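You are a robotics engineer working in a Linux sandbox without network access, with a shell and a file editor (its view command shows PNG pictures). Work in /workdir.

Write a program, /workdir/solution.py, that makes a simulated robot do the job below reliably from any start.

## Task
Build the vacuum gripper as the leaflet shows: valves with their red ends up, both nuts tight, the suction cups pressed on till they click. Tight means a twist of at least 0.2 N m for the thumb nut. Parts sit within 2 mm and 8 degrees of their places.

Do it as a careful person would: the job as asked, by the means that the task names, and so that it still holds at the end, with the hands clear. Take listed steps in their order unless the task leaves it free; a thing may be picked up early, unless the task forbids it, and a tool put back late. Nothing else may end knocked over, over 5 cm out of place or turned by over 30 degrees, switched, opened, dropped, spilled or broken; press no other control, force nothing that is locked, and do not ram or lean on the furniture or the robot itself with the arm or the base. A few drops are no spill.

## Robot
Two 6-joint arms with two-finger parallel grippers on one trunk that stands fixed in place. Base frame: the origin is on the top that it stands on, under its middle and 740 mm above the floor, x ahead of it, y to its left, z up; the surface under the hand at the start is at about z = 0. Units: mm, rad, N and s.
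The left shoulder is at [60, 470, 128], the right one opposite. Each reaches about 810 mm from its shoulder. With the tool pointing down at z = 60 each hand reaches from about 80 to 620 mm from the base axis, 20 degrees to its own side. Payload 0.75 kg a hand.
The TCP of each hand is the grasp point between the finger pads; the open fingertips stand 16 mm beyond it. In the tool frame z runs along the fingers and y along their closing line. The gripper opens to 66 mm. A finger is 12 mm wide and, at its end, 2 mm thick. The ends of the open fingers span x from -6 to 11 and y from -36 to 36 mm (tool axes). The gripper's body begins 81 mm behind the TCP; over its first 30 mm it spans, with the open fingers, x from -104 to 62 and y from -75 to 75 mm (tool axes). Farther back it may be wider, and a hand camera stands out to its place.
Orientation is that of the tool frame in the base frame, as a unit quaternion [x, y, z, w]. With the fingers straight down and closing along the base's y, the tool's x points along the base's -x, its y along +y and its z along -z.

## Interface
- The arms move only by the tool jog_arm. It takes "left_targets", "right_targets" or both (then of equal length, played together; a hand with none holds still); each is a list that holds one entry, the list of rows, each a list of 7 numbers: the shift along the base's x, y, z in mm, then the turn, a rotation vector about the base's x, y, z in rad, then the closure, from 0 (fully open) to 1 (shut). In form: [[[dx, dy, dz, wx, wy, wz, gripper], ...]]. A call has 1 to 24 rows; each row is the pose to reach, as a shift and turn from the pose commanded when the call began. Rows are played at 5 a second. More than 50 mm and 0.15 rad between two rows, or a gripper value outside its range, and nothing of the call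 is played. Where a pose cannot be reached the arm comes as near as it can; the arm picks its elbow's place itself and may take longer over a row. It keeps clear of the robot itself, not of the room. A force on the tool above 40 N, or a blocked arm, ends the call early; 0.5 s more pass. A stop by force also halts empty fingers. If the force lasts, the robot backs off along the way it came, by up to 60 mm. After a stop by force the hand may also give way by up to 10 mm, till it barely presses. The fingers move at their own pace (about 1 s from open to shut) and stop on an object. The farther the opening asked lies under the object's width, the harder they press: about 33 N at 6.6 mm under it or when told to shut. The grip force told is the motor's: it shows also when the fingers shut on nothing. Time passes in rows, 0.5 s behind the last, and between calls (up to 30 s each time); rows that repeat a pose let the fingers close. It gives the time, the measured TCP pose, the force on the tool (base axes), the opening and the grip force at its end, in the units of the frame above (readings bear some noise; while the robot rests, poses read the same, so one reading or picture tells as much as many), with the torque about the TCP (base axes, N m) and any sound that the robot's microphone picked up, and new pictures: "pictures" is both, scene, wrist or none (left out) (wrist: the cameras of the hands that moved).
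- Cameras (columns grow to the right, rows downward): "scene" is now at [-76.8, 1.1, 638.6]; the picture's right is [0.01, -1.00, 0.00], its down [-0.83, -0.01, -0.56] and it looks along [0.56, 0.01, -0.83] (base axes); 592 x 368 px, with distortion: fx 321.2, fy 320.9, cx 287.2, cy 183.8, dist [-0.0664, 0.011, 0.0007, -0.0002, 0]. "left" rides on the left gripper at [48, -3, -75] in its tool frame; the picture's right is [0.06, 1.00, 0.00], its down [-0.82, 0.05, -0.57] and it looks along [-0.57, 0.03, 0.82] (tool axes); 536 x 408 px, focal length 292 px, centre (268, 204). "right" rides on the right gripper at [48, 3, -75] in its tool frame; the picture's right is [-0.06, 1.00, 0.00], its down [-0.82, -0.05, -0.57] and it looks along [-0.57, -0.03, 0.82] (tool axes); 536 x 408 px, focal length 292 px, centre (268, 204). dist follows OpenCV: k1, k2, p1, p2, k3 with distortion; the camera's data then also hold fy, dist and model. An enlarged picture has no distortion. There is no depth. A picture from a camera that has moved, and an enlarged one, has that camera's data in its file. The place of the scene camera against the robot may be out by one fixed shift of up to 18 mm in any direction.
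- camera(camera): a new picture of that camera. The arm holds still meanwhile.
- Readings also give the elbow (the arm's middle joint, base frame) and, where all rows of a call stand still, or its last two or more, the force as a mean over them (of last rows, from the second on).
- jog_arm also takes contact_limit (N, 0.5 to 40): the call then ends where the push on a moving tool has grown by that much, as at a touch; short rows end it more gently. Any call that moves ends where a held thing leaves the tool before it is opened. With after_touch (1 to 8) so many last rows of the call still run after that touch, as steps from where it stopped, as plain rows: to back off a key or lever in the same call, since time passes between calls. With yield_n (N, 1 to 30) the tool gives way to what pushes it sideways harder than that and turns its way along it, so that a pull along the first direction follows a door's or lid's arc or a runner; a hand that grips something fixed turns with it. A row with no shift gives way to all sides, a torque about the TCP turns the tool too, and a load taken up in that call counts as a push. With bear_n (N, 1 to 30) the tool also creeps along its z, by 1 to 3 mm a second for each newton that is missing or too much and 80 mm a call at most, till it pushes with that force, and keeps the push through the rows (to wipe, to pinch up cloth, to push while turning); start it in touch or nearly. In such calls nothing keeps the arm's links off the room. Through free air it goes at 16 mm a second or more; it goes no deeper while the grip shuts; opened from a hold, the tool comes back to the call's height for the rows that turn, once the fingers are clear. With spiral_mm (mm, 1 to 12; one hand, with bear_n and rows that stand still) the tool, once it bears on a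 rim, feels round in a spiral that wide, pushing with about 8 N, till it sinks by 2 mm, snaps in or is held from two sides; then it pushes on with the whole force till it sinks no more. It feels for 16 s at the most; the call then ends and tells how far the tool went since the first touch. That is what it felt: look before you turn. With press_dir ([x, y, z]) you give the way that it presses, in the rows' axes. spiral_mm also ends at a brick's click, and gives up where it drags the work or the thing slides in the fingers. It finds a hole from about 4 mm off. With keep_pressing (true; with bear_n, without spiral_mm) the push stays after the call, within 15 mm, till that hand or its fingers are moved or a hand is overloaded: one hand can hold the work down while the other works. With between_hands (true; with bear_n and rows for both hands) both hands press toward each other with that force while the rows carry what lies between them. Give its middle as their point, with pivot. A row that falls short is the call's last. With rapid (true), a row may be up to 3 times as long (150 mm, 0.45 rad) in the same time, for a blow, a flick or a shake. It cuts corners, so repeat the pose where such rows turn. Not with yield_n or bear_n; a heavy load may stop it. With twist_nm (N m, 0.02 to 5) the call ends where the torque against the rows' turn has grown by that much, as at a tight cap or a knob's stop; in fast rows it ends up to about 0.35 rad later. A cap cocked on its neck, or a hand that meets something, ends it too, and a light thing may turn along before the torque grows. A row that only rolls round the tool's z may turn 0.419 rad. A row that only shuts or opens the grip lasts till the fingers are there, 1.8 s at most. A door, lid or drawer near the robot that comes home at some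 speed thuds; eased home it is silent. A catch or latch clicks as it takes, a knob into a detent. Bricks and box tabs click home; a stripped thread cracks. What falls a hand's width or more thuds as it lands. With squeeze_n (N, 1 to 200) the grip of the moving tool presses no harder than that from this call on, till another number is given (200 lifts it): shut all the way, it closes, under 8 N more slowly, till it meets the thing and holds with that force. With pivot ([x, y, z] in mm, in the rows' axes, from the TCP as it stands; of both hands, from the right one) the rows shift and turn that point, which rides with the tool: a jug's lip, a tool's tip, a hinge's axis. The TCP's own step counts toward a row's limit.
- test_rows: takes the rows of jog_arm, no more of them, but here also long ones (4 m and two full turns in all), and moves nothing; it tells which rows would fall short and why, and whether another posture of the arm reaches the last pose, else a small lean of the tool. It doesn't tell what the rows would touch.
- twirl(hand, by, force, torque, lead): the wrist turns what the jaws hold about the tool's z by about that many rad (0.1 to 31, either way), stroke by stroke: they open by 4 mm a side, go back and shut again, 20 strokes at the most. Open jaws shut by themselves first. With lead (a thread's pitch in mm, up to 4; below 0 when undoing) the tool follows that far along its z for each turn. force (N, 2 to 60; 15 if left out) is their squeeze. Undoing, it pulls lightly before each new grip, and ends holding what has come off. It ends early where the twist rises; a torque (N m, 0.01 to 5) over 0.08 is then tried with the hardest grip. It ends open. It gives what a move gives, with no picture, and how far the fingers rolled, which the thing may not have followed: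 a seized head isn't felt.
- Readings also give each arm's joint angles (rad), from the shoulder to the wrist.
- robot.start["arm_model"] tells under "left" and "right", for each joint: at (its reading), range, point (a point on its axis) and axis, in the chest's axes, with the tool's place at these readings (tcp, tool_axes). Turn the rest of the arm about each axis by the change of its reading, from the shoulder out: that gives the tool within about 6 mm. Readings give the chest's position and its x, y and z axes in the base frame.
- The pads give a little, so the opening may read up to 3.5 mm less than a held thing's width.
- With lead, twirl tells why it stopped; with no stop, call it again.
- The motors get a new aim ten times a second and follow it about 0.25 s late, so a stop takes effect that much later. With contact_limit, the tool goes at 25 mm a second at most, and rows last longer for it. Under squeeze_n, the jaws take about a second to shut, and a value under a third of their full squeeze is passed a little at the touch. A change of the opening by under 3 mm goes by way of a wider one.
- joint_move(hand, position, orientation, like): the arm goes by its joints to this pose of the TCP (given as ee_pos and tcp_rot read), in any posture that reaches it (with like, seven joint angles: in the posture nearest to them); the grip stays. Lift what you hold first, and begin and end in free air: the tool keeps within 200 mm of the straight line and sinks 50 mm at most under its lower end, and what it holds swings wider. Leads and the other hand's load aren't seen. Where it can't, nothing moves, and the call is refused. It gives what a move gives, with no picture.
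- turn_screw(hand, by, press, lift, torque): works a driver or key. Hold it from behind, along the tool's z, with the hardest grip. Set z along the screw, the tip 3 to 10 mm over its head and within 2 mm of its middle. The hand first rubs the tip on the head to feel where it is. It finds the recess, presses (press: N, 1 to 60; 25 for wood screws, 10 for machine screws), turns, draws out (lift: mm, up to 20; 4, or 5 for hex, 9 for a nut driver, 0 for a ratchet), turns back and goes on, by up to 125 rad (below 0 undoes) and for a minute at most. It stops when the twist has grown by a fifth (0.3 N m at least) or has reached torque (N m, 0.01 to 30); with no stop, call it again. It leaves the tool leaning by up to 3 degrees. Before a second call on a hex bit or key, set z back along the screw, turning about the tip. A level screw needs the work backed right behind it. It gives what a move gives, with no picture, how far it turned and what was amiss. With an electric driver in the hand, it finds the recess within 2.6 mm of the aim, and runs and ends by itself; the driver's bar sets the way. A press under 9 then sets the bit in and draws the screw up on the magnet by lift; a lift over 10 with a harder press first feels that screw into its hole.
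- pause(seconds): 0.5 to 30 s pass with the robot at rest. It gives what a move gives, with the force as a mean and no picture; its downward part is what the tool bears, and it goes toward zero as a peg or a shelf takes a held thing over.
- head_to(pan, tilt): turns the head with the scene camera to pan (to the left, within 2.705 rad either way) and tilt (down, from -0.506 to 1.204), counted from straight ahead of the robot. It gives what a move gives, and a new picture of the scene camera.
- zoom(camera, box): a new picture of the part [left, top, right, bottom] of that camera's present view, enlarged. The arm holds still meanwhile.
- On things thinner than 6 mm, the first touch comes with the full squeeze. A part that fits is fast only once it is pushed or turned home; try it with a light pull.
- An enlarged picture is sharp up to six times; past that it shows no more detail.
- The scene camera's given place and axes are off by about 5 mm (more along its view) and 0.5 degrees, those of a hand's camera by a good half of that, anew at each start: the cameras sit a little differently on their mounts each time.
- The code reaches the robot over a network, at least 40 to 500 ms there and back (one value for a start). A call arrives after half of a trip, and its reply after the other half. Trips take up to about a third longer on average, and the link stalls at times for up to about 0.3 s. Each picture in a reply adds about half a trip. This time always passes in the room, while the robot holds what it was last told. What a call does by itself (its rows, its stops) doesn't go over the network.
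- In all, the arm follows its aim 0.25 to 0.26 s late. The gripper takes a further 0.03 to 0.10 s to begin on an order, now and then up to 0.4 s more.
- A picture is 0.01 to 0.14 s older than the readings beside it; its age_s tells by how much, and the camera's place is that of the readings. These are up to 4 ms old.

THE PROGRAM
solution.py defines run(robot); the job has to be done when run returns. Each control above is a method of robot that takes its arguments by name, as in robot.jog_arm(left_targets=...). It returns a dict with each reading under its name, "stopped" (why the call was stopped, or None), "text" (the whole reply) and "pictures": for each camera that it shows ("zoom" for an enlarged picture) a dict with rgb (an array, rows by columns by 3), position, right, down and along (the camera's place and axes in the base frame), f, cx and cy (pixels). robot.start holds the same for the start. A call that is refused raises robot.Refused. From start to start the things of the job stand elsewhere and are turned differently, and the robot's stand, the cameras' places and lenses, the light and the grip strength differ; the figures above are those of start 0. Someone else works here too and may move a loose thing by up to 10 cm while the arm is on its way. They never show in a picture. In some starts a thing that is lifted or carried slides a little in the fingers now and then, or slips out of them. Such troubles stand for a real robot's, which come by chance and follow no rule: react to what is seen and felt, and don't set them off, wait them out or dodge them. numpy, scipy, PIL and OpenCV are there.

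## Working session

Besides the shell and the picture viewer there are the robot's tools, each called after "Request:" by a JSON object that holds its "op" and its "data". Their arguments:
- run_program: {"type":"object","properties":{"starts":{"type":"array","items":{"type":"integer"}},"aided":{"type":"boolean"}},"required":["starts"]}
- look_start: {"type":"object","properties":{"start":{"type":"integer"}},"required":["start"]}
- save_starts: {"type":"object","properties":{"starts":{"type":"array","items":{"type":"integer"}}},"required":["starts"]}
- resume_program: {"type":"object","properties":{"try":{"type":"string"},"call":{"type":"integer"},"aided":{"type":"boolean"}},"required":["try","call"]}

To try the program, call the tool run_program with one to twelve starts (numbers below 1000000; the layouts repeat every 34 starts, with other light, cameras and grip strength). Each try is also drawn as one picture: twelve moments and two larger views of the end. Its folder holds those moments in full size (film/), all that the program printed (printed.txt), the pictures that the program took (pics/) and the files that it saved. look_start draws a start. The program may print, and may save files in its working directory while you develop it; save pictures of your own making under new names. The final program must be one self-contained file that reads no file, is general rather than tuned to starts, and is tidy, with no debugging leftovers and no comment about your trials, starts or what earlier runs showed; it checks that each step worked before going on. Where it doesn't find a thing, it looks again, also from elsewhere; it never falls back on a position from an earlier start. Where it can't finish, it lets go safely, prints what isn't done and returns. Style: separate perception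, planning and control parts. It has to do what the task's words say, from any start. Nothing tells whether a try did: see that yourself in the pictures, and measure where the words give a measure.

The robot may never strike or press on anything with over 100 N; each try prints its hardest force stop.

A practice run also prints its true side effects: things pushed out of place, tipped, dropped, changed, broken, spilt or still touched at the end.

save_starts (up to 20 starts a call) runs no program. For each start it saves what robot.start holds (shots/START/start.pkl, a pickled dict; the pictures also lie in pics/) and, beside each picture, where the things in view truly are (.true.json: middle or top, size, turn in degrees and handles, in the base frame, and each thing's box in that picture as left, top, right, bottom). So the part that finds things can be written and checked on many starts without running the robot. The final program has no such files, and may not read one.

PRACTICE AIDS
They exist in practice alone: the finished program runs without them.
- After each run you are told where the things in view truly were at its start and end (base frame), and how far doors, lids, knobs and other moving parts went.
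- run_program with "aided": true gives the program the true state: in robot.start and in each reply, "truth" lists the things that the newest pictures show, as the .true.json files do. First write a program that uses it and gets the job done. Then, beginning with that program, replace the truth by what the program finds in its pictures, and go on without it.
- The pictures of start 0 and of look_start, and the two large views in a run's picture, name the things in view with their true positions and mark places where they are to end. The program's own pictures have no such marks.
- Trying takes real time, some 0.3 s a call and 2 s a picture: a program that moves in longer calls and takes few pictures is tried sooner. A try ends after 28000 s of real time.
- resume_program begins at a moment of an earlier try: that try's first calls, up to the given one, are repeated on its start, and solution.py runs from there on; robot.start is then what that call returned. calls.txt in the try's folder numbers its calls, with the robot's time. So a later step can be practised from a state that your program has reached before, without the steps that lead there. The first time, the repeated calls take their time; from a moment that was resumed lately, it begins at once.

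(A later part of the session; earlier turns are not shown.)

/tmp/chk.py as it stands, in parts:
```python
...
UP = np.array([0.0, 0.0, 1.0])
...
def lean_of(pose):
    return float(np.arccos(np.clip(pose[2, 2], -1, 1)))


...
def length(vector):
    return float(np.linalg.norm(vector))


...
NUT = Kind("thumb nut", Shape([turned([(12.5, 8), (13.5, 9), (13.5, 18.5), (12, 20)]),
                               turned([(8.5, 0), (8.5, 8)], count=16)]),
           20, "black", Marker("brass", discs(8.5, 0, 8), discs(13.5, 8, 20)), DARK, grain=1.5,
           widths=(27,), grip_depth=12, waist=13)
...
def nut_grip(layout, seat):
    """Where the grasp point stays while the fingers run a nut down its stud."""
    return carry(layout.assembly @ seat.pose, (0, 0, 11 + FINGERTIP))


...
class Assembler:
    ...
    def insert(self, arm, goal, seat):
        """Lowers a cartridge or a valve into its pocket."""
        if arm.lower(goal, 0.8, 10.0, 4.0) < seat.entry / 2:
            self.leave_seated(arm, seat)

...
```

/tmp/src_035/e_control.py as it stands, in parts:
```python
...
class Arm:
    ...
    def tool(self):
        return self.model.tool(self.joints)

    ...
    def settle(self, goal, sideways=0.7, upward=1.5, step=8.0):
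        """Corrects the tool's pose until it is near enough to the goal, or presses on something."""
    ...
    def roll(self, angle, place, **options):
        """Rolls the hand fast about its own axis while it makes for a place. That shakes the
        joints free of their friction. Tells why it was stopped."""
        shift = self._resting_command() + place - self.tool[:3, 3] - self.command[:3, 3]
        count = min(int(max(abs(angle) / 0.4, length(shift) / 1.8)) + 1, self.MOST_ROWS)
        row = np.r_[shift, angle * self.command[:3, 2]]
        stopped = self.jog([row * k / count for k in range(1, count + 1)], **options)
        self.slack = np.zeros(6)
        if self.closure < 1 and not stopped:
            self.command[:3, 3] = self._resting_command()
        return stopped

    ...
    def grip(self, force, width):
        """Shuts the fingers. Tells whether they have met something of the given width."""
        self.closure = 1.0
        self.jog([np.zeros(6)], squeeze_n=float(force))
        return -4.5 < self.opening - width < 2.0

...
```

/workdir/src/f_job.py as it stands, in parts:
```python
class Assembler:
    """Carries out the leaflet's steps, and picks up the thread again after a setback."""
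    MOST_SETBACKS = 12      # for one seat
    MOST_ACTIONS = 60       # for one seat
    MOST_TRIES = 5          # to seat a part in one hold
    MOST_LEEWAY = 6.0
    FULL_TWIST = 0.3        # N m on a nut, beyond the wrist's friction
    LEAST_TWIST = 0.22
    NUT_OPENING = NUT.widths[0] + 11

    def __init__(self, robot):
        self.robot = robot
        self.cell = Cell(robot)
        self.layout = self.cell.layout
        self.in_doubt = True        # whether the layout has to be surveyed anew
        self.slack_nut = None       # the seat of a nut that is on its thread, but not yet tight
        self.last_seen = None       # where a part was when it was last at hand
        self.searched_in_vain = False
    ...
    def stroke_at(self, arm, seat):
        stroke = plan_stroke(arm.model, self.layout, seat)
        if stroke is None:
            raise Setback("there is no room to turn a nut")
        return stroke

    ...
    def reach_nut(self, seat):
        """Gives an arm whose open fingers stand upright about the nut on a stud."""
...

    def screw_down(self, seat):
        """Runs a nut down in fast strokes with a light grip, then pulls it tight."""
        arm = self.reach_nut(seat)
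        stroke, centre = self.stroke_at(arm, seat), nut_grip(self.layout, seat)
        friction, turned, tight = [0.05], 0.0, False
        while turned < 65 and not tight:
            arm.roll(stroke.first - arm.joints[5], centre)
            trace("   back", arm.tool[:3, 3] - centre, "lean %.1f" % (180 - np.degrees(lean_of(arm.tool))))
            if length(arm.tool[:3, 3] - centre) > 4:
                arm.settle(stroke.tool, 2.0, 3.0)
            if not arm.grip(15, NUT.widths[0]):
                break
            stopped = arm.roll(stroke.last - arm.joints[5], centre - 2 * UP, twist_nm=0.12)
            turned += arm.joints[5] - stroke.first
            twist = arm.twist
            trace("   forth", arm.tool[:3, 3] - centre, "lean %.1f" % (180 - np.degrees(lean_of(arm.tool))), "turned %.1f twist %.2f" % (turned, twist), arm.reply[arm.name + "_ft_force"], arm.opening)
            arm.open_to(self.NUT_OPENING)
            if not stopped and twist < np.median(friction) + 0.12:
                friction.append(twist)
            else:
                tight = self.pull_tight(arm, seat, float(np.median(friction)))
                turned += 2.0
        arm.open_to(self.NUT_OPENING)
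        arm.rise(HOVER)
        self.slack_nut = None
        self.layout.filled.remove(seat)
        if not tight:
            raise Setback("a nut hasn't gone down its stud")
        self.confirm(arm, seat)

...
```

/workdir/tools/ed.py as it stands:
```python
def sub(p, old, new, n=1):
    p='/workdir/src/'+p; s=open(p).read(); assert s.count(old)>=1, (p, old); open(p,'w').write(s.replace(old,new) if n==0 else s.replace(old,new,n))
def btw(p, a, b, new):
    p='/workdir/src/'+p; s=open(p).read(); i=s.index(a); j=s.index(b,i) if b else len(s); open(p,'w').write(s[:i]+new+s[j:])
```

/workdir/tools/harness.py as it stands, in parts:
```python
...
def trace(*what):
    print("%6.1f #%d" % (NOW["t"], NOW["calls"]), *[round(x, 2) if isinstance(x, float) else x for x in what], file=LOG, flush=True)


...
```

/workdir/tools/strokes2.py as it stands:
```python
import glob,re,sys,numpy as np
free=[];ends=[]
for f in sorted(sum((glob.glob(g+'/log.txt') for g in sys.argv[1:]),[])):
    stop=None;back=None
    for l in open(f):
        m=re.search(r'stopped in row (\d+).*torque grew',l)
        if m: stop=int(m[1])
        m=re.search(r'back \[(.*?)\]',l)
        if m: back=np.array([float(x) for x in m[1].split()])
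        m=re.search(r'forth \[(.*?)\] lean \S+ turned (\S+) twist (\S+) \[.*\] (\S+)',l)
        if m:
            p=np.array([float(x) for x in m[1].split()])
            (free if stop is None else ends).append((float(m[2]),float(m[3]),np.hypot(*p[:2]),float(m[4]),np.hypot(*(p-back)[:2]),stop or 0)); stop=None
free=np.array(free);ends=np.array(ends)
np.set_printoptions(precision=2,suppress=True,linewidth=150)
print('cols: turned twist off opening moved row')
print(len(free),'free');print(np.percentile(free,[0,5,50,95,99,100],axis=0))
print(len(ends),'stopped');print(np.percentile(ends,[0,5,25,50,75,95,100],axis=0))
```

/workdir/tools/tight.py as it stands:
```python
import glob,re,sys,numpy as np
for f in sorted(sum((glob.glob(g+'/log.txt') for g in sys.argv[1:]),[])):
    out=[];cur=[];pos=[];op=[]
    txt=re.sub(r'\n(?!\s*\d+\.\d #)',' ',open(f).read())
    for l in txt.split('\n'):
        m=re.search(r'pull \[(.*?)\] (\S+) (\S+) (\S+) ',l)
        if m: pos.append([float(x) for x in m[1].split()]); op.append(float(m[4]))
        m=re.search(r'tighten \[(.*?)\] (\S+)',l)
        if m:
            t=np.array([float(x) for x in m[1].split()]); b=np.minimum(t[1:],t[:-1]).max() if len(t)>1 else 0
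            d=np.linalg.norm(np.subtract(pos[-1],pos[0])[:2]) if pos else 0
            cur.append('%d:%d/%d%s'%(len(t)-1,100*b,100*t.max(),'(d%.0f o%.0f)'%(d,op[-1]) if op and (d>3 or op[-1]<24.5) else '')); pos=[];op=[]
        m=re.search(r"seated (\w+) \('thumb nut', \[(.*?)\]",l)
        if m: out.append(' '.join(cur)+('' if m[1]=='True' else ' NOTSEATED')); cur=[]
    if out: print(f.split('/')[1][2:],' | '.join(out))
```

```bash
cd /workdir && cat tools/ed.py && grep -n "STUD_LEVEL\|PLATE_TOP" src/b2_parts.py | head -5 && grep -n "\.roll(" src/*.py && python - <<'E'
import sys; sys.path.insert(0,'tools')
from ed import *
help(sub)
E
```

```text
def sub(p, old, new, n=1):
    p='/workdir/src/'+p; s=open(p).read(); assert s.count(old)>=1, (p, old); open(p,'w').write(s.replace(old,new) if n==0 else s.replace(old,new,n))
def btw(p, a, b, new):
    p='/workdir/src/'+p; s=open(p).read(); i=s.index(a); j=s.index(b,i) if b else len(s); open(p,'w').write(s[:i]+new+s[j:])
6:RIM_LEVEL, FLOOR_LEVEL, POCKET_LEVEL, STUD_LEVEL = 30.0, 16.0, 6.0, 47.0
25:    bulk += [turned([(4, RIM_LEVEL), (4, STUD_LEVEL)], *stud, 12) for stud in STUDS]
158:PLATE_TOP = PLATE_LEVEL + PLATE_THICKNESS
165:    (GASKET, [(0, 0)], RIM_LEVEL, STUD_LEVEL - RIM_LEVEL),
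166:    (PLATE, [(0, 0)], PLATE_LEVEL, STUD_LEVEL - PLATE_LEVEL),
src/a_geometry.py:143:    sides = np.roll(corners, -1, axis=0) - corners
src/f_job.py:291:        arm.roll(stroke.last - arm.joints[5], goal[:3, 3] + (height - 1.5) * UP)
src/f_job.py:314:            arm.roll(stroke.first - arm.joints[5], centre)
src/f_job.py:320:            stopped = arm.roll(stroke.last - arm.joints[5], centre - 2 * UP, twist_nm=0.12)
Help on function sub in module ed:

sub(p, old, new, n=1)
```

```bash
cd /workdir && sed -n 1,12p src/b2_parts.py && sed -n 155,172p src/b2_parts.py && sed -n 60,143p src/e_control.py
```

```text
# A part's frame has its origin in the middle of its underside. The housing's x points from the
# filter's pocket to the ejector's, and its y to the air fitting.
LENGTH, WIDTH = 240.0, 120.0
RIM_LEVEL, FLOOR_LEVEL, POCKET_LEVEL, STUD_LEVEL = 30.0, 16.0, 6.0, 47.0
GASKET_THICKNESS, PLATE_THICKNESS, STAND_HEIGHT = 3.0, 6.0, 14.0
CORNER_PORTS = [(x, y) for x in (-68, 68) for y in (-32, 32)]
MIDDLE_PORTS = [(0, -32), (0, 32)]
PORTS = CORNER_PORTS + MIDDLE_PORTS
STUDS = [(-105, 0), (105, 0)]
FILTER_POCKET, EJECTOR_POCKET = (-38, 0), (38, 0)


PLATE_LEVEL = RIM_LEVEL + GASKET_THICKNESS
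PLATE_TOP = PLATE_LEVEL + PLATE_THICKNESS

# The seats in the order of the leaflet's steps.
SEATS = [Seat(kind, upright(x, y, z), entry) for kind, places, z, entry in (
    (EJECTOR, [EJECTOR_POCKET], POCKET_LEVEL, FLOOR_LEVEL - POCKET_LEVEL),
    (FILTER, [FILTER_POCKET], POCKET_LEVEL, FLOOR_LEVEL - POCKET_LEVEL),
    (VALVE, PORTS, POCKET_LEVEL, FLOOR_LEVEL - POCKET_LEVEL),
    (GASKET, [(0, 0)], RIM_LEVEL, STUD_LEVEL - RIM_LEVEL),
    (PLATE, [(0, 0)], PLATE_LEVEL, STUD_LEVEL - PLATE_LEVEL),
    (NUT, STUDS, PLATE_TOP, STUD_LEVEL - PLATE_TOP),
    (LARGE_CUP, CORNER_PORTS, PLATE_TOP + 3, 9.0),
    (SMALL_CUP, MIDDLE_PORTS, PLATE_TOP + 3, 9.0)) for x, y in places]
        if reply["stopped"]:
            self.command, self.slack = self.kinematics.forward(self.joints), np.zeros(6)
        return reply["stopped"]

    def follow(self, path):
        """Goes along a list of joint readings."""
        aim = self._aim(self.joints, self.slack)
        self.command, self.parked = self.kinematics.forward(aim), False
        aims, joints, slack = [], self.joints, self.slack
        for point in path:
            slack = np.clip(slack + (point - joints) / 0.001, -1, 1)
            goal = self._aim(point, slack)
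            step = difference(self.kinematics.forward(goal), self.kinematics.forward(aim))
            count = int(max(length(step[:3]) / 46, length(step[3:]) / 0.125)) + 1
            aims += list(np.linspace(aim, goal, count + 1)[1:])
            aim, joints = goal, point
        for batch in np.array_split(aims, -(-len(aims) // self.MOST_ROWS)):
            stopped = self.jog([difference(self.kinematics.forward(aim), self.command)
                                for aim in batch])
            if stopped:
                raise Setback(f"the {self.name} arm was stopped: {stopped}")
        sag, play = self._sag_and_play(self.joints)
        self.slack = np.clip(0.5 * slack + 0.5 * (aim - sag - self.joints) / play, -1, 1)

    def move(self, goal, step=15.0):
        """Goes straight to a pose of the tool, by `step` mm a row."""
        self.follow(straight_path(self.model, self.tool, goal, step))

    def rise(self, height, step=15.0):
        self.move(shifted(self.tool, height * UP), step)

    def height_over(self, goal):
        return self.tool[2, 3] - goal[2, 3]

    def settle(self, goal, sideways=0.7, upward=1.5, step=8.0):
        """Corrects the tool's pose until it is near enough to the goal, or presses on something."""
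        for _ in range(5):
            miss = difference(self.tool, goal)
            if (self.force[2] > 12 or length(self.force) > 22) and self.force @ miss[:3] > 0:
                trace("   settle pressed", self.force, miss[:3])
                break
            if length(miss[:2]) < sideways and abs(miss[2]) < upward and length(miss[3:]) < 0.008:
                break
            self.move(goal, step)

    def lower(self, goal, lowest, force, step=3.0):
        """Goes down over a pose in short moves, until it is `lowest` above it, something clicks,
        the fingers move or something holds it up against the force. Gives the height left."""
        self.clicked, stalls, opening = False, 0, self.opening
        height = self.height_over(goal)
        while (height > lowest and not self.clicked and abs(self.opening - opening) < 1.5
               and stalls < (1 if self.force[2] > force else 5)):
            aim = max(height - step, lowest - 1.5)
            self.move(shifted(goal, aim * UP), step)
            stalls = stalls + 1 if self.height_over(goal) > (height + aim) / 2 else 0
            height = self.height_over(goal)
            trace("     lower", difference(self.tool, goal)[:3], self.reply[self.name + "_ft_force"], self.opening, stalls)
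        return height

    def descend(self, goal, sidestep, sideways):
        """Feels its way down to a pose, if need be from beside it. Tells whether it got there."""
        beside = shifted(goal, 3 * UP if sidestep is None else sidestep)
        above = shifted(beside, (HOVER - 8 + goal[2, 3] - beside[2, 3]) * UP)
        self.move(shifted(above, 8 * UP))
        self.settle(above, 1.5, 4.0)
        if self.lower(beside, 1.5, 8.0, 8.0) > 4:
            return False
        self.settle(goal, sideways, 1.2, 4.0)
        return length(difference(self.tool, goal)[:3]) < 5

    def is_held_down(self):
        """Pulls up lightly. Tells whether what is in the hand is fast; if not, the hand rises."""
        start = self.tool
        for _ in range(10):
            before = self.tool
            self.rise(4.5, 4.5)
            trace("     pulled", self.height_over(before), self.force[2])
            if self.force[2] < -6 and self.height_over(before) < 2.7:
                return True
            if self.height_over(start) > 8:
                return False
        return True

    def roll(self, angle, place, **options):
```

```bash
cd /workdir && python - <<'E'
import sys; sys.path.insert(0,'tools')
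from ed import *
sub('e_control.py','''    def roll(self, angle, place, **options):
        """Rolls the hand fast about its own axis while it makes for a place. That shakes the
        joints free of their friction. Tells why it was stopped."""''','''    def roll(self, angle, place, step=0.4, **options):
        """Rolls the hand about its own axis, by `step` rad a row, while it makes for a place.
        That shakes the joints free of their friction. Tells why it was stopped."""''')
sub('e_control.py','abs(angle) / 0.4, length(shift)','abs(angle) / step, length(shift)')
sub('f_job.py','''    LEAST_TWIST = 0.22
''','''    LEAST_TWIST = 0.22
    FREE_RUN = 31.5         # rad that a started nut turns before it comes near the plate
''')
btw('f_job.py','    def screw_down(self, seat):','            turned += arm.joints[5] - stroke.first','''    def screw_down(self, seat):
        """Runs a nut down in fast strokes with a light grip, brings it onto the plate in slow
        ones with the hardest grip, and pulls it tight."""
        arm = self.reach_nut(seat)
        friction, turned, tight = [0.05], 0.0, False
        while turned < 65 and not tight:
            stroke, centre = self.stroke_at(arm, seat), nut_grip(self.layout, seat)
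            arm.roll(stroke.first - arm.joints[5], centre)
            trace("   back", arm.tool[:3, 3] - centre, "lean %.1f" % (180 - np.degrees(lean_of(arm.tool))))
            if length(arm.tool[:3, 3] - centre) > 4:
                arm.settle(stroke.tool, 2.0, 3.0)
            free_run = self.FREE_RUN - turned
            squeeze, step, angle = (15, 0.4, free_run) if free_run > 1 else (200, 0.12, 2.8)
            if not arm.grip(squeeze, NUT.widths[0]):
                break
            stopped = arm.roll(min(angle, stroke.last - arm.joints[5]), centre - 2 * UP, step,
                               twist_nm=0.12)
''')
E
./build.sh tools/exp_weak.py; sed -n '/def screw_down/,/def pull_tight/p' src/f_job.py
```

```text
    def screw_down(self, seat):
        """Runs a nut down in fast strokes with a light grip, brings it onto the plate in slow
        ones with the hardest grip, and pulls it tight."""
        arm = self.reach_nut(seat)
        friction, turned, tight = [0.05], 0.0, False
        while turned < 65 and not tight:
            stroke, centre = self.stroke_at(arm, seat), nut_grip(self.layout, seat)
            arm.roll(stroke.first - arm.joints[5], centre)
            trace("   back", arm.tool[:3, 3] - centre, "lean %.1f" % (180 - np.degrees(lean_of(arm.tool))))
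            if length(arm.tool[:3, 3] - centre) > 4:
                arm.settle(stroke.tool, 2.0, 3.0)
            free_run = self.FREE_RUN - turned
            squeeze, step, angle = (15, 0.4, free_run) if free_run > 1 else (200, 0.12, 2.8)
            if not arm.grip(squeeze, NUT.widths[0]):
                break
            stopped = arm.roll(min(angle, stroke.last - arm.joints[5]), centre - 2 * UP, step,
                               twist_nm=0.12)
            turned += arm.joints[5] - stroke.first
            twist = arm.twist
            trace("   forth", arm.tool[:3, 3] - centre, "lean %.1f" % (180 - np.degrees(lean_of(arm.tool))), "turned %.1f twist %.2f" % (turned, twist), arm.reply[arm.name + "_ft_force"], arm.opening)
            arm.open_to(self.NUT_OPENING)
            if not stopped and twist < np.median(friction) + 0.12:
                friction.append(twist)
            else:
                tight = self.pull_tight(arm, seat, float(np.median(friction)))
                turned += 2.0
        arm.open_to(self.NUT_OPENING)
        arm.rise(HOVER)
        self.slack_nut = None
        self.layout.filled.remove(seat)
        if not tight:
            raise Setback("a nut hasn't gone down its stud")
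        self.confirm(arm, seat)

    def pull_tight(self, arm, seat, friction):
```

Request:
{"op": "run_program", "data": {"starts": [29,63,72,12,4,9,102,103,104,105,131,107], "aided": true}}

```text
start 29: the program ran to its end; ended at 420 s after 297 calls; force stops 0; side effects: none; picture: runs/037_start29/film.png
truly, at the start (base frame, mm): gripper housing middle [207.0, 42.0, 24.0], turned -12.0 degrees; check valve middle [413.0, 404.0, 11.0], turned -146.0 degrees; check valve middle [432.0, 250.0, 11.0], turned 150.0 degrees; check valve middle [498.0, 372.0, 11.0], turned -159.0 degrees; check valve middle [424.0, 182.0, 11.0], turned 99.0 degrees; check valve middle [575.0, 338.0, 11.0], turned -57.0 degrees; check valve middle [420.0, 291.0, 11.0], turned -54.0 degrees; filter cartridge middle [390.0, 501.0, 11.0], turned 31.0 degrees; ejector cartridge middle [340.0, 516.0, 11.0], turned 178.0 degrees; fiber gasket middle [267.0, 284.0, 16.0], turned -111.0 degrees; cup plate middle [131.0, -239.0, 16.0], turned -17.0 degrees; thumb nut middle [529.0, 325.0, 10.0], turned -158.0 degrees; thumb nut middle [505.0, -81.0, 10.0], turned 54.0 degrees; large suction cup middle [320.0, -205.0, 18.0], turned -28.0 degrees; large suction cup middle [432.0, -288.0, 18.0], turned 137.0 degrees; large suction cup middle [474.0, 109.0, 18.0], turned -10.0 degrees
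truly, at the end (base frame, mm): gripper housing middle [209.0, 43.0, 24.0], turned -12.0 degrees; check valve middle [413.0, 404.0, 11.0], turned -146.0 degrees; check valve middle [432.0, 250.0, 11.0], turned 150.0 degrees; check valve middle [498.0, 372.0, 11.0], turned -159.0 degrees; check valve middle [424.0, 182.0, 11.0], turned 99.0 degrees; check valve middle [575.0, 338.0, 11.0], turned -57.0 degrees; check valve middle [420.0, 291.0, 11.0], turned -54.0 degrees; filter cartridge middle [390.0, 501.0, 11.0], turned 31.0 degrees; ejector cartridge middle [340.0, 516.0, 11.0], turned 178.0 degrees; fiber gasket middle [207.0, 33.0, 32.0], turned 168.0 degrees; cup plate middle [207.0, 33.0, 45.0], turned -13.0 degrees; thumb nut middle [104.0, 56.0, 49.0], turned -115.0 degrees; thumb nut middle [309.0, 11.0, 49.0], turned -177.0 degrees; large suction cup middle [320.0, -205.0, 18.0], turned -28.0 degrees; large suction cup middle [432.0, -288.0, 18.0], turned 137.0 degrees; large suction cup middle [474.0, 109.0, 18.0], turned -10.0 degrees
Setback: the fingers don't get hold of the thumb nut
A nut is tightened with 0.32 N m.
A nut is tightened with 0.30 N m.
The gripper is built.

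start 63: the program ran to its end; ended at 424 s after 266 calls; force stops 0; side effects: none; picture: runs/037_start63/film.png
truly, at the start (base frame, mm): gripper housing middle [207.0, 42.0, 24.0], turned -12.0 degrees; check valve middle [412.0, 404.0, 11.0], turned -146.0 degrees; check valve middle [432.0, 251.0, 11.0], turned 150.0 degrees; check valve middle [498.0, 373.0, 11.0], turned -159.0 degrees; check valve middle [424.0, 182.0, 11.0], turned 99.0 degrees; check valve middle [575.0, 338.0, 11.0], turned -57.0 degrees; check valve middle [420.0, 291.0, 11.0], turned -54.0 degrees; filter cartridge middle [389.0, 501.0, 11.0], turned 31.0 degrees; ejector cartridge middle [339.0, 516.0, 11.0], turned 178.0 degrees; fiber gasket middle [267.0, 284.0, 16.0], turned -111.0 degrees; cup plate middle [131.0, -239.0, 16.0], turned -17.0 degrees; thumb nut middle [529.0, 326.0, 10.0], turned -158.0 degrees; thumb nut middle [505.0, -81.0, 10.0], turned 54.0 degrees; large suction cup middle [320.0, -205.0, 18.0], turned -28.0 degrees; large suction cup middle [432.0, -288.0, 18.0], turned 137.0 degrees; large suction cup middle [474.0, 109.0, 18.0], turned -10.0 degrees
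truly, at the end (base frame, mm): gripper housing middle [207.0, 42.0, 24.0], turned -12.0 degrees; check valve middle [412.0, 404.0, 11.0], turned -146.0 degrees; check valve middle [432.0, 251.0, 11.0], turned 150.0 degrees; check valve middle [498.0, 373.0, 11.0], turned -159.0 degrees; check valve middle [424.0, 182.0, 11.0], turned 99.0 degrees; check valve middle [575.0, 338.0, 11.0], turned -57.0 degrees; check valve middle [420.0, 291.0, 11.0], turned -54.0 degrees; filter cartridge middle [389.0, 501.0, 11.0], turned 31.0 degrees; ejector cartridge middle [339.0, 516.0, 11.0], turned 178.0 degrees; fiber gasket middle [206.0, 32.0, 32.0], turned 168.0 degrees; cup plate middle [206.0, 32.0, 45.0], turned -12.0 degrees; thumb nut middle [308.0, 11.0, 49.0], turned -96.0 degrees; thumb nut middle [102.0, 53.0, 49.0], turned -170.0 degrees; large suction cup middle [320.0, -205.0, 18.0], turned -28.0 degrees; large suction cup middle [432.0, -288.0, 18.0], turned 137.0 degrees; large suction cup middle [474.0, 109.0, 18.0], turned -10.0 degrees
A nut is tightened with 0.33 N m.
A nut is tightened with 0.30 N m.
The gripper is built.

start 72: the program ran to its end; ended at 471 s after 355 calls; force stops 0; side effects: none; picture: runs/037_start72/film.png
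truly, at the start (base frame, mm): gripper housing middle [201.0, -1.0, 24.0], turned 177.0 degrees; check valve middle [372.0, -24.0, 11.0], turned 55.0 degrees; check valve middle [357.0, 114.0, 11.0], turned 91.0 degrees; check valve middle [458.0, 142.0, 11.0], turned 95.0 degrees; check valve middle [359.0, 244.0, 11.0], turned 136.0 degrees; check valve middle [479.0, 25.0, 11.0], turned 80.0 degrees; check valve middle [459.0, 259.0, 11.0], turned -37.0 degrees; filter cartridge middle [322.0, 157.0, 11.0], turned -31.0 degrees; ejector cartridge middle [483.0, 334.0, 11.0], turned 53.0 degrees; fiber gasket middle [175.0, 244.0, 16.0], turned -91.0 degrees; cup plate middle [303.0, -305.0, 26.0], turned -91.0 degrees; thumb nut middle [490.0, -65.0, 10.0], turned 78.0 degrees; thumb nut middle [497.0, -216.0, 10.0], turned -27.0 degrees; large suction cup middle [484.0, -344.0, 18.0], turned 78.0 degrees; large suction cup middle [138.0, -263.0, 18.0], turned 62.0 degrees; large suction cup middle [416.0, -342.0, 18.0], turned -82.0 degrees
truly, at the end (base frame, mm): gripper housing middle [199.0, -3.0, 24.0], turned 176.0 degrees; check valve middle [372.0, -24.0, 11.0], turned 55.0 degrees; check valve middle [357.0, 114.0, 11.0], turned 91.0 degrees; check valve middle [458.0, 142.0, 11.0], turned 95.0 degrees; check valve middle [359.0, 244.0, 11.0], turned 136.0 degrees; check valve middle [479.0, 25.0, 11.0], turned 80.0 degrees; check valve middle [459.0, 259.0, 11.0], turned -37.0 degrees; filter cartridge middle [322.0, 157.0, 11.0], turned -31.0 degrees; ejector cartridge middle [483.0, 334.0, 11.0], turned 53.0 degrees; fiber gasket middle [199.0, 7.0, 32.0], turned 176.0 degrees; cup plate middle [199.0, 7.0, 45.0], turned -4.0 degrees; thumb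 nut middle [304.0, 0.0, 49.0], turned -122.0 degrees; thumb nut middle [95.0, 15.0, 49.0], turned -104.0 degrees; large suction cup middle [484.0, -344.0, 18.0], turned 78.0 degrees; large suction cup middle [138.0, -263.0, 18.0], turned 62.0 degrees; large suction cup middle [416.0, -342.0, 18.0], turned -82.0 degrees
A nut is tightened with 0.30 N m.
A nut is tightened with 0.30 N m.
The gripper is built.

start 12: the program ran to its end; ended at 426 s after 266 calls; force stops 0; side effects: none; picture: runs/037_start12/film.png
truly, at the start (base frame, mm): gripper housing middle [254.0, -42.0, 24.0], turned 15.0 degrees; check valve middle [451.0, 190.0, 11.0], turned 179.0 degrees; check valve middle [549.0, 286.0, 11.0], turned -105.0 degrees; check valve middle [392.0, 163.0, 11.0], turned 44.0 degrees; check valve middle [460.0, 96.0, 11.0], turned -67.0 degrees; check valve middle [435.0, 293.0, 11.0], turned -131.0 degrees; check valve middle [476.0, 236.0, 11.0], turned -50.0 degrees; filter cartridge middle [434.0, 241.0, 11.0], turned 109.0 degrees; ejector cartridge middle [307.0, 413.0, 11.0], turned 91.0 degrees; fiber gasket middle [282.0, 225.0, 16.0], turned -90.0 degrees; cup plate middle [163.0, -289.0, 21.0], turned 150.0 degrees; thumb nut middle [174.0, 113.0, 10.0], turned 160.0 degrees; thumb nut middle [489.0, -223.0, 10.0], turned -129.0 degrees; large suction cup middle [495.0, -137.0, 18.0], turned -81.0 degrees; large suction cup middle [401.0, -232.0, 18.0], turned 107.0 degrees; large suction cup middle [385.0, -457.0, 18.0], turned -146.0 degrees
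truly, at the end (base frame, mm): gripper housing middle [253.0, -43.0, 24.0], turned 13.0 degrees; check valve middle [451.0, 190.0, 11.0], turned 179.0 degrees; check valve middle [549.0, 286.0, 11.0], turned -105.0 degrees; check valve middle [392.0, 163.0, 11.0], turned 44.0 degrees; check valve middle [460.0, 96.0, 11.0], turned -67.0 degrees; check valve middle [435.0, 293.0, 11.0], turned -131.0 degrees; check valve middle [476.0, 236.0, 11.0], turned -50.0 degrees; filter cartridge middle [434.0, 241.0, 11.0], turned 109.0 degrees; ejector cartridge middle [307.0, 413.0, 11.0], turned 91.0 degrees; fiber gasket middle [256.0, -52.0, 32.0], turned -167.0 degrees; cup plate middle [255.0, -52.0, 45.0], turned -167.0 degrees; thumb nut middle [153.0, -76.0, 49.0], turned -67.0 degrees; thumb nut middle [357.0, -29.0, 49.0], turned 18.0 degrees; large suction cup middle [495.0, -137.0, 18.0], turned -81.0 degrees; large suction cup middle [401.0, -232.0, 18.0], turned 107.0 degrees; large suction cup middle [385.0, -457.0, 18.0], turned -146.0 degrees
A nut is tightened with 0.34 N m.
A nut is tightened with 0.39 N m.
The gripper is built.

start 4: the program ran to its end; ended at 465 s after 320 calls; force stops 0; side effects: none; picture: runs/037_start4/film.png
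truly, at the start (base frame, mm): gripper housing middle [201.0, -1.0, 24.0], turned 177.0 degrees; check valve middle [372.0, -24.0, 11.0], turned 55.0 degrees; check valve middle [357.0, 114.0, 11.0], turned 91.0 degrees; check valve middle [458.0, 142.0, 11.0], turned 95.0 degrees; check valve middle [359.0, 244.0, 11.0], turned 136.0 degrees; check valve middle [479.0, 25.0, 11.0], turned 80.0 degrees; check valve middle [459.0, 259.0, 11.0], turned -36.0 degrees; filter cartridge middle [322.0, 157.0, 11.0], turned -31.0 degrees; ejector cartridge middle [483.0, 334.0, 11.0], turned 53.0 degrees; fiber gasket middle [175.0, 244.0, 16.0], turned -91.0 degrees; cup plate middle [304.0, -305.0, 26.0], turned -91.0 degrees; thumb nut middle [490.0, -65.0, 10.0], turned 78.0 degrees; thumb nut middle [497.0, -215.0, 10.0], turned -27.0 degrees; large suction cup middle [484.0, -344.0, 18.0], turned 78.0 degrees; large suction cup middle [138.0, -263.0, 18.0], turned 62.0 degrees; large suction cup middle [416.0, -342.0, 18.0], turned -82.0 degrees
truly, at the end (base frame, mm): gripper housing middle [200.0, -2.0, 24.0], turned 176.0 degrees; check valve middle [372.0, -24.0, 11.0], turned 55.0 degrees; check valve middle [357.0, 114.0, 11.0], turned 91.0 degrees; check valve middle [458.0, 142.0, 11.0], turned 95.0 degrees; check valve middle [359.0, 244.0, 11.0], turned 136.0 degrees; check valve middle [479.0, 25.0, 11.0], turned 80.0 degrees; check valve middle [459.0, 259.0, 11.0], turned -36.0 degrees; filter cartridge middle [322.0, 157.0, 11.0], turned -31.0 degrees; ejector cartridge middle [483.0, 334.0, 11.0], turned 53.0 degrees; fiber gasket middle [201.0, 8.0, 32.0], turned 176.0 degrees; cup plate middle [200.0, 8.0, 45.0], turned -4.0 degrees; thumb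 nut middle [305.0, 0.0, 49.0], turned -119.0 degrees; thumb nut middle [96.0, 16.0, 49.0], turned -124.0 degrees; large suction cup middle [484.0, -344.0, 18.0], turned 78.0 degrees; large suction cup middle [138.0, -263.0, 18.0], turned 62.0 degrees; large suction cup middle [416.0, -342.0, 18.0], turned -82.0 degrees
A nut is tightened with 0.34 N m.
A nut is tightened with 0.40 N m.
The gripper is built.

start 9: the program ran to its end; ended at 539 s after 365 calls; force stops 0; side effects: none; picture: runs/037_start9/film.png
truly, at the start (base frame, mm): gripper housing middle [196.0, -84.0, 24.0], turned -5.0 degrees; check valve middle [185.0, 50.0, 11.0], turned -33.0 degrees; check valve middle [355.0, -82.0, 11.0], turned -7.0 degrees; check valve middle [360.0, 20.0, 11.0], turned 143.0 degrees; check valve middle [463.0, 339.0, 11.0], turned -166.0 degrees; check valve middle [279.0, 94.0, 11.0], turned 109.0 degrees; check valve middle [455.0, 91.0, 11.0], turned -18.0 degrees; filter cartridge middle [414.0, 138.0, 11.0], turned 79.0 degrees; ejector cartridge middle [429.0, -3.0, 11.0], turned 17.0 degrees; fiber gasket middle [278.0, 265.0, 16.0], turned -101.0 degrees; cup plate middle [317.0, -422.0, 26.0], turned -110.0 degrees; thumb nut middle [227.0, 58.0, 10.0], turned 13.0 degrees; thumb nut middle [363.0, -141.0, 10.0], turned -63.0 degrees; large suction cup middle [490.0, 33.0, 18.0], turned 16.0 degrees; large suction cup middle [425.0, -224.0, 18.0], turned -2.0 degrees; large suction cup middle [440.0, -158.0, 18.0], turned 117.0 degrees
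truly, at the end (base frame, mm): gripper housing middle [194.0, -86.0, 24.0], turned -6.0 degrees; check valve middle [185.0, 50.0, 11.0], turned -33.0 degrees; check valve middle [355.0, -82.0, 11.0], turned -7.0 degrees; check valve middle [360.0, 20.0, 11.0], turned 143.0 degrees; check valve middle [463.0, 339.0, 11.0], turned -166.0 degrees; check valve middle [279.0, 94.0, 11.0], turned 109.0 degrees; check valve middle [455.0, 91.0, 11.0], turned -18.0 degrees; filter cartridge middle [414.0, 138.0, 11.0], turned 79.0 degrees; ejector cartridge middle [429.0, -3.0, 11.0], turned 17.0 degrees; fiber gasket middle [193.0, -96.0, 32.0], turned 174.0 degrees; cup plate middle [192.0, -96.0, 45.0], turned -6.0 degrees; thumb nut middle [88.0, -85.0, 49.0], turned 92.0 degrees; thumb nut middle [297.0, -106.0, 49.0], turned 129.0 degrees; large suction cup middle [490.0, 33.0, 18.0], turned 16.0 degrees; large suction cup middle [425.0, -224.0, 18.0], turned -2.0 degrees; large suction cup middle [440.0, -158.0, 18.0], turned 117.0 degrees
A nut is tightened with 0.29 N m.
A nut is tightened with 0.36 N m.
The gripper is built.

start 102: the program ran to its end; ended at 590 s after 387 calls; force stops 0; side effects: none; picture: runs/037_start102/film.png
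truly, at the start (base frame, mm): gripper housing middle [301.0, 29.0, 24.0], turned -83.0 degrees; check valve middle [500.0, 249.0, 11.0], turned -127.0 degrees; check valve middle [421.0, 37.0, 11.0], turned 100.0 degrees; check valve middle [504.0, 72.0, 11.0], turned -6.0 degrees; check valve middle [72.0, 143.0, 11.0], turned -35.0 degrees; check valve middle [544.0, 244.0, 11.0], turned -18.0 degrees; check valve middle [408.0, 313.0, 11.0], turned 34.0 degrees; filter cartridge middle [480.0, 383.0, 11.0], turned 17.0 degrees; ejector cartridge middle [473.0, 144.0, 11.0], turned -20.0 degrees; fiber gasket middle [272.0, 309.0, 16.0], turned -90.0 degrees; cup plate middle [187.0, -286.0, 24.0], turned 83.0 degrees; thumb nut middle [154.0, 101.0, 10.0], turned -130.0 degrees; thumb nut middle [424.0, 229.0, 10.0], turned -137.0 degrees; large suction cup middle [454.0, -105.0, 18.0], turned -79.0 degrees; large suction cup middle [498.0, 21.0, 18.0], turned -4.0 degrees; large suction cup middle [494.0, -350.0, 18.0], turned -65.0 degrees
truly, at the end (base frame, mm): gripper housing middle [301.0, 31.0, 24.0], turned -83.0 degrees; check valve middle [500.0, 249.0, 11.0], turned -127.0 degrees; check valve middle [421.0, 37.0, 11.0], turned 100.0 degrees; check valve middle [504.0, 72.0, 11.0], turned -6.0 degrees; check valve middle [72.0, 143.0, 11.0], turned -35.0 degrees; check valve middle [544.0, 244.0, 11.0], turned -18.0 degrees; check valve middle [408.0, 313.0, 11.0], turned 34.0 degrees; filter cartridge middle [480.0, 383.0, 11.0], turned 17.0 degrees; ejector cartridge middle [473.0, 144.0, 11.0], turned -20.0 degrees; fiber gasket middle [292.0, 30.0, 32.0], turned -83.0 degrees; cup plate middle [292.0, 30.0, 45.0], turned -83.0 degrees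; thumb nut middle [305.0, -75.0, 49.0], turned -23.0 degrees; thumb nut middle [278.0, 134.0, 49.0], turned -29.0 degrees; large suction cup middle [454.0, -105.0, 18.0], turned -79.0 degrees; large suction cup middle [498.0, 21.0, 18.0], turned -4.0 degrees; large suction cup middle [494.0, -350.0, 18.0], turned -65.0 degrees
Setback: the right arm was stopped: stopped in row 1 (right hand): the held thing left the tool; the commanded pose is now the measured one
Setback: the cup plate has slipped out of the right hand
Setback: the assembly isn't where it was
A nut is tightened with 0.33 N m.
A nut is tightened with 0.29 N m.
The gripper is built.

start 103: the program ran to its end; ended at 519 s after 374 calls; force stops 0; side effects: none; picture: runs/037_start103/film.png
truly, at the start (base frame, mm): gripper housing middle [290.0, -40.0, 24.0], turned -90.0 degrees; check valve middle [139.0, 215.0, 11.0], turned -73.0 degrees; check valve middle [493.0, 141.0, 11.0], turned 61.0 degrees; check valve middle [457.0, 253.0, 11.0], turned -97.0 degrees; check valve middle [441.0, 121.0, 11.0], turned -138.0 degrees; check valve middle [513.0, -124.0, 11.0], turned 161.0 degrees; check valve middle [406.0, 90.0, 11.0], turned 14.0 degrees; filter cartridge middle [430.0, 321.0, 11.0], turned -108.0 degrees; ejector cartridge middle [412.0, 212.0, 11.0], turned 55.0 degrees; fiber gasket middle [291.0, 255.0, 16.0], turned -94.0 degrees; cup plate middle [344.0, -346.0, 26.0], turned -96.0 degrees; thumb nut middle [456.0, -36.0, 10.0], turned -131.0 degrees; thumb nut middle [130.0, -45.0, 10.0], turned -171.0 degrees; large suction cup middle [400.0, 33.0, 18.0], turned 171.0 degrees; large suction cup middle [140.0, -262.0, 18.0], turned 141.0 degrees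; large suction cup middle [429.0, -164.0, 18.0], turned 86.0 degrees
truly, at the end (base frame, mm): gripper housing middle [290.0, -40.0, 24.0], turned -90.0 degrees; check valve middle [139.0, 215.0, 11.0], turned -73.0 degrees; check valve middle [493.0, 141.0, 11.0], turned 61.0 degrees; check valve middle [457.0, 253.0, 11.0], turned -97.0 degrees; check valve middle [441.0, 121.0, 11.0], turned -138.0 degrees; check valve middle [513.0, -124.0, 11.0], turned 161.0 degrees; check valve middle [406.0, 90.0, 11.0], turned 14.0 degrees; filter cartridge middle [430.0, 321.0, 11.0], turned -108.0 degrees; ejector cartridge middle [412.0, 212.0, 11.0], turned 55.0 degrees; fiber gasket middle [279.0, -41.0, 32.0], turned -91.0 degrees; cup plate middle [279.0, -41.0, 45.0], turned -91.0 degrees; thumb nut middle [279.0, -145.0, 49.0], turned 39.0 degrees; thumb nut middle [280.0, 65.0, 49.0], turned -4.0 degrees; large suction cup middle [400.0, 33.0, 18.0], turned 171.0 degrees; large suction cup middle [140.0, -262.0, 18.0], turned 141.0 degrees; large suction cup middle [429.0, -164.0, 18.0], turned 86.0 degrees
A nut is tightened with 0.29 N m.
A nut is tightened with 0.30 N m.
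The gripper is built.

start 104: the program ran to its end; ended at 381 s after 251 calls; force stops 0; side effects: none; picture: runs/037_start104/film.png
truly, at the start (base frame, mm): gripper housing middle [277.0, -30.0, 24.0], turned -90.0 degrees; check valve middle [502.0, 9.0, 11.0], turned 70.0 degrees; check valve middle [399.0, 183.0, 11.0], turned 162.0 degrees; check valve middle [433.0, 221.0, 11.0], turned -59.0 degrees; check valve middle [374.0, 259.0, 11.0], turned 151.0 degrees; check valve middle [464.0, -12.0, 11.0], turned 107.0 degrees; check valve middle [514.0, 267.0, 11.0], turned -123.0 degrees; filter cartridge middle [334.0, 122.0, 11.0], turned 92.0 degrees; ejector cartridge middle [399.0, -33.0, 11.0], turned 0.0 degrees; fiber gasket middle [209.0, 267.0, 16.0], turned -70.0 degrees; cup plate middle [140.0, -280.0, 22.0], turned 5.0 degrees; thumb nut middle [453.0, 84.0, 10.0], turned 58.0 degrees; thumb nut middle [390.0, -323.0, 10.0], turned -11.0 degrees; large suction cup middle [480.0, -192.0, 18.0], turned 169.0 degrees; large suction cup middle [371.0, -203.0, 18.0], turned 122.0 degrees; large suction cup middle [495.0, -258.0, 18.0], turned 14.0 degrees
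truly, at the end (base frame, mm): gripper housing middle [277.0, -31.0, 24.0], turned -90.0 degrees; check valve middle [502.0, 9.0, 11.0], turned 70.0 degrees; check valve middle [399.0, 183.0, 11.0], turned 162.0 degrees; check valve middle [433.0, 221.0, 11.0], turned -59.0 degrees; check valve middle [374.0, 259.0, 11.0], turned 151.0 degrees; check valve middle [464.0, -12.0, 11.0], turned 107.0 degrees; check valve middle [514.0, 267.0, 11.0], turned -123.0 degrees; filter cartridge middle [334.0, 122.0, 11.0], turned 92.0 degrees; ejector cartridge middle [399.0, -33.0, 11.0], turned 0.0 degrees; fiber gasket middle [268.0, -31.0, 32.0], turned -90.0 degrees; cup plate middle [268.0, -31.0, 45.0], turned 90.0 degrees; thumb nut middle [268.0, 74.0, 49.0], turned 169.0 degrees; thumb nut middle [267.0, -136.0, 49.0], turned 171.0 degrees; large suction cup middle [480.0, -192.0, 18.0], turned 169.0 degrees; large suction cup middle [371.0, -203.0, 18.0], turned 122.0 degrees; large suction cup middle [495.0, -258.0, 18.0], turned 14.0 degrees
A nut is tightened with 0.34 N m.
A nut is tightened with 0.34 N m.
The gripper is built.

start 105: the program ran to its end; ended at 703 s after 425 calls; force stops 0; side effects: none; picture: runs/037_start105/film.png
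truly, at the start (base frame, mm): gripper housing middle [290.0, 60.0, 24.0], turned -90.0 degrees; check valve middle [487.0, 44.0, 11.0], turned 173.0 degrees; check valve middle [519.0, 416.0, 11.0], turned 14.0 degrees; check valve middle [464.0, 224.0, 11.0], turned 86.0 degrees; check valve middle [439.0, 46.0, 11.0], turned -104.0 degrees; check valve middle [474.0, 320.0, 11.0], turned 32.0 degrees; check valve middle [402.0, 197.0, 11.0], turned 97.0 degrees; filter cartridge middle [385.0, 264.0, 11.0], turned 58.0 degrees; ejector cartridge middle [376.0, 333.0, 11.0], turned -139.0 degrees; fiber gasket middle [218.0, 345.0, 16.0], turned -74.0 degrees; cup plate middle [179.0, -252.0, 26.0], turned -114.0 degrees; thumb nut middle [546.0, 356.0, 10.0], turned 128.0 degrees; thumb nut middle [407.0, 124.0, 10.0], turned 125.0 degrees; large suction cup middle [144.0, 109.0, 18.0], turned 31.0 degrees; large suction cup middle [425.0, -262.0, 18.0], turned 81.0 degrees; large suction cup middle [406.0, -116.0, 18.0], turned -177.0 degrees
truly, at the end (base frame, mm): gripper housing middle [289.0, 62.0, 24.0], turned -90.0 degrees; check valve middle [487.0, 44.0, 11.0], turned 173.0 degrees; check valve middle [519.0, 416.0, 11.0], turned 14.0 degrees; check valve middle [464.0, 224.0, 11.0], turned 86.0 degrees; check valve middle [439.0, 46.0, 11.0], turned -104.0 degrees; check valve middle [474.0, 320.0, 11.0], turned 32.0 degrees; check valve middle [402.0, 197.0, 11.0], turned 97.0 degrees; filter cartridge middle [385.0, 264.0, 11.0], turned 58.0 degrees; ejector cartridge middle [376.0, 333.0, 11.0], turned -139.0 degrees; fiber gasket middle [279.0, 63.0, 32.0], turned -90.0 degrees; cup plate middle [278.0, 62.0, 45.0], turned -90.0 degrees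; thumb nut middle [279.0, -43.0, 49.0], turned -149.0 degrees; thumb nut middle [280.0, 167.0, 49.0], turned -114.0 degrees; large suction cup middle [144.0, 109.0, 18.0], turned 31.0 degrees; large suction cup middle [425.0, -262.0, 18.0], turned 81.0 degrees; large suction cup middle [406.0, -116.0, 18.0], turned -177.0 degrees
Setback: the left arm was stopped: stopped in row 5 (left hand): the held thing left the tool; the commanded pose is now the measured one
Setback: the thumb nut has slipped out of the left hand
A nut is tightened with 0.30 N m.
A nut is tightened with 0.30 N m.
The gripper is built.

start 131: the program ran to its end; ended at 438 s after 266 calls; force stops 0; side effects: none; picture: runs/037_start131/film.png
truly, at the start (base frame, mm): gripper housing middle [207.0, 42.0, 24.0], turned -12.0 degrees; check valve middle [413.0, 404.0, 11.0], turned -146.0 degrees; check valve middle [432.0, 250.0, 11.0], turned 150.0 degrees; check valve middle [498.0, 372.0, 11.0], turned -159.0 degrees; check valve middle [424.0, 182.0, 11.0], turned 99.0 degrees; check valve middle [575.0, 338.0, 11.0], turned -57.0 degrees; check valve middle [420.0, 291.0, 11.0], turned -54.0 degrees; filter cartridge middle [390.0, 501.0, 11.0], turned 31.0 degrees; ejector cartridge middle [340.0, 516.0, 11.0], turned 178.0 degrees; fiber gasket middle [267.0, 284.0, 16.0], turned -111.0 degrees; cup plate middle [131.0, -239.0, 16.0], turned -17.0 degrees; thumb nut middle [529.0, 325.0, 10.0], turned -158.0 degrees; thumb nut middle [505.0, -81.0, 10.0], turned 54.0 degrees; large suction cup middle [320.0, -205.0, 18.0], turned -28.0 degrees; large suction cup middle [432.0, -288.0, 18.0], turned 137.0 degrees; large suction cup middle [474.0,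 109.0, 18.0], turned -10.0 degrees
truly, at the end (base frame, mm): gripper housing middle [208.0, 42.0, 24.0], turned -12.0 degrees; check valve middle [413.0, 404.0, 11.0], turned -146.0 degrees; check valve middle [432.0, 250.0, 11.0], turned 150.0 degrees; check valve middle [498.0, 372.0, 11.0], turned -159.0 degrees; check valve middle [424.0, 182.0, 11.0], turned 99.0 degrees; check valve middle [575.0, 338.0, 11.0], turned -57.0 degrees; check valve middle [420.0, 291.0, 11.0], turned -54.0 degrees; filter cartridge middle [390.0, 501.0, 11.0], turned 31.0 degrees; ejector cartridge middle [340.0, 516.0, 11.0], turned 178.0 degrees; fiber gasket middle [206.0, 33.0, 32.0], turned 168.0 degrees; cup plate middle [206.0, 32.0, 45.0], turned -12.0 degrees; thumb nut middle [309.0, 11.0, 49.0], turned -93.0 degrees; thumb nut middle [104.0, 54.0, 49.0], turned -168.0 degrees; large suction cup middle [320.0, -205.0, 18.0], turned -28.0 degrees; large suction cup middle [432.0, -288.0, 18.0], turned 137.0 degrees; large suction cup middle [474.0, 109.0, 18.0], turned -10.0 degrees
A nut is tightened with 0.34 N m.
A nut is tightened with 0.34 N m.
The gripper is built.

start 107: the program ran to its end; ended at 412 s after 264 calls; force stops 0; side effects: none; picture: runs/037_start107/film.png
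truly, at the start (base frame, mm): gripper housing middle [240.0, 10.0, 24.0], turned -90.0 degrees; check valve middle [422.0, -63.0, 11.0], turned -22.0 degrees; check valve middle [425.0, 99.0, 11.0], turned 174.0 degrees; check valve middle [101.0, 128.0, 11.0], turned -25.0 degrees; check valve middle [391.0, 211.0, 11.0], turned 38.0 degrees; check valve middle [414.0, 438.0, 11.0], turned 175.0 degrees; check valve middle [421.0, 339.0, 11.0], turned 99.0 degrees; filter cartridge middle [436.0, 146.0, 11.0], turned -43.0 degrees; ejector cartridge middle [407.0, 297.0, 11.0], turned -98.0 degrees; fiber gasket middle [241.0, 270.0, 16.0], turned -92.0 degrees; cup plate middle [252.0, -266.0, 26.0], turned -87.0 degrees; thumb nut middle [436.0, 198.0, 10.0], turned -110.0 degrees; thumb nut middle [82.0, -74.0, 10.0], turned -105.0 degrees; large suction cup middle [362.0, -314.0, 18.0], turned -22.0 degrees; large suction cup middle [490.0, -302.0, 18.0], turned -159.0 degrees; large suction cup middle [354.0, 64.0, 18.0], turned -29.0 degrees
truly, at the end (base frame, mm): gripper housing middle [239.0, 10.0, 24.0], turned -91.0 degrees; check valve middle [422.0, -63.0, 11.0], turned -22.0 degrees; check valve middle [425.0, 99.0, 11.0], turned 174.0 degrees; check valve middle [101.0, 128.0, 11.0], turned -25.0 degrees; check valve middle [391.0, 211.0, 11.0], turned 38.0 degrees; check valve middle [414.0, 438.0, 11.0], turned 175.0 degrees; check valve middle [421.0, 339.0, 11.0], turned 99.0 degrees; filter cartridge middle [436.0, 146.0, 11.0], turned -43.0 degrees; ejector cartridge middle [407.0, 297.0, 11.0], turned -98.0 degrees; fiber gasket middle [229.0, 10.0, 32.0], turned -91.0 degrees; cup plate middle [229.0, 10.0, 45.0], turned -91.0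 degrees; thumb nut middle [230.0, 115.0, 49.0], turned 13.0 degrees; thumb nut middle [228.0, -95.0, 49.0], turned 69.0 degrees; large suction cup middle [362.0, -314.0, 18.0], turned -22.0 degrees; large suction cup middle [490.0, -302.0, 18.0], turned -159.0 degrees; large suction cup middle [354.0, 64.0, 18.0], turned -29.0 degrees
A nut is tightened with 0.34 N m.
A nut is tightened with 0.31 N m.
The gripper is built.
```

```bash
cd /workdir; python tools/strokes2.py 'runs/037*'; python tools/strokes.py 'runs/037*'; python tools/tight.py 'runs/037*'; grep -h -A0 "forth\|torque grew" runs/037_start103/log.txt | cut -c1-170 | tail -12
```

```text
cols: turned twist off opening moved row
205 free
[[ 1.8  -0.03  0.17 24.1   0.09  0.  ]
 [ 4.8  -0.01  0.31 26.    0.35  0.  ]
 [19.2   0.03  1.52 26.2   1.57  0.  ]
 [31.5   0.07  3.76 26.8   4.05  0.  ]
 [34.29  0.09  5.28 26.9   5.25  0.  ]
 [35.9   0.16  7.69 26.9   7.84  0.  ]]
23 stopped
[[32.7  -0.16  0.25 25.5   0.21  5.  ]
 [32.8  -0.16  0.29 25.61  0.25  9.2 ]
 [32.95 -0.14  0.49 25.8   0.48 12.5 ]
 [33.2  -0.13  0.9  26.    0.92 15.  ]
 [33.3  -0.11  1.46 26.1   1.46 16.  ]
 [34.8  -0.09  2.01 26.39  2.59 17.  ]
 [35.9  -0.08  4.25 26.4   2.66 18.  ]]
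24 nuts 228 strokes; false alarms 0 turned pct [32.7   32.8   33.2   35.735 35.9  ]
no stop: 1
33.3 37_start12 row 17 twist -0.09 off 4.3 open 25.8 | before: twist 0.02 off 2.7
35.9 37_start4 row None twist 0.16 off 2.2 open 26.2 | before: twist 0.04 off 2.4
7_start102 8:33/33 | 14:28/28 24:26/30(d3 o26) 12:25/30(d4 o26) 24:24/28
7_start103 14:28/32(d3 o26) 16:23/25 10:28/32(d4 o26) 10:28/31(d4 o26) | 6:30/36
7_start104 8:34/35 | 8:34/35
7_start105 13:25/33 7:30/32(d4 o26) 7:28/33(d4 o26) 7:19/23(d4 o26) | 18:30/32(d5 o26) 22:25/31 17:25/31 10:20/28
7_start107 8:34/35 | 7:31/37
7_start12 9:34/34 | 9:39/47
7_start131 13:34/38 | 8:34/37
7_start29 8:32/35 | 5:30/36
7_start4 8:34/37 | 6:40/48
7_start63 5:33/40 | 6:30/34
7_start72 15:27/34 16:30/35 | 7:30/30
7_start9 14:28/32 12:26/35(d4 o26) 12:24/28(d4 o26) 16:25/35 | 9:36/36
 460.4 #340    forth [-2.66  1.92 -1.22] lean 0.2 turned 14.4 twist 0.01 [-0.7, 2.5, -1.1] 26.0
--
 470.1 #344    forth [-2.03  2.52 -0.48] lean 0.3 turned 19.2 twist 0.01 [-0.1, 1.2, -1.2] 26.0
--
 479.9 #348    forth [-2.03  1.43 -0.61] lean 0.2 turned 23.9 twist 0.07 [0.0, 1.7, -0.4] 26.0
--
 488.9 #352    forth [-1.74  1.43 -0.04] lean 0.3 turned 28.7 twist 0.02 [1.5, 2.1, -0.2] 26.0
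--
 496.4 #356    forth [-2.35 -1.22 -0.2 ] lean 0.4 turned 31.5 twist 0.03 [-1.7, -1.7, -0.1] 26.0
--
 505.8 #360    [jog_arm] stopped in row 16 (right hand): the torque grew by the amount asked; the commanded pose is now the measured one stopped in row 16 (right hand): t
 505.8 #360    forth [-0.36 -0.34  0.22] lean 0.3 turned 33.2 twist -0.08 [0.2, -0.5, 0.5] 26.0
```

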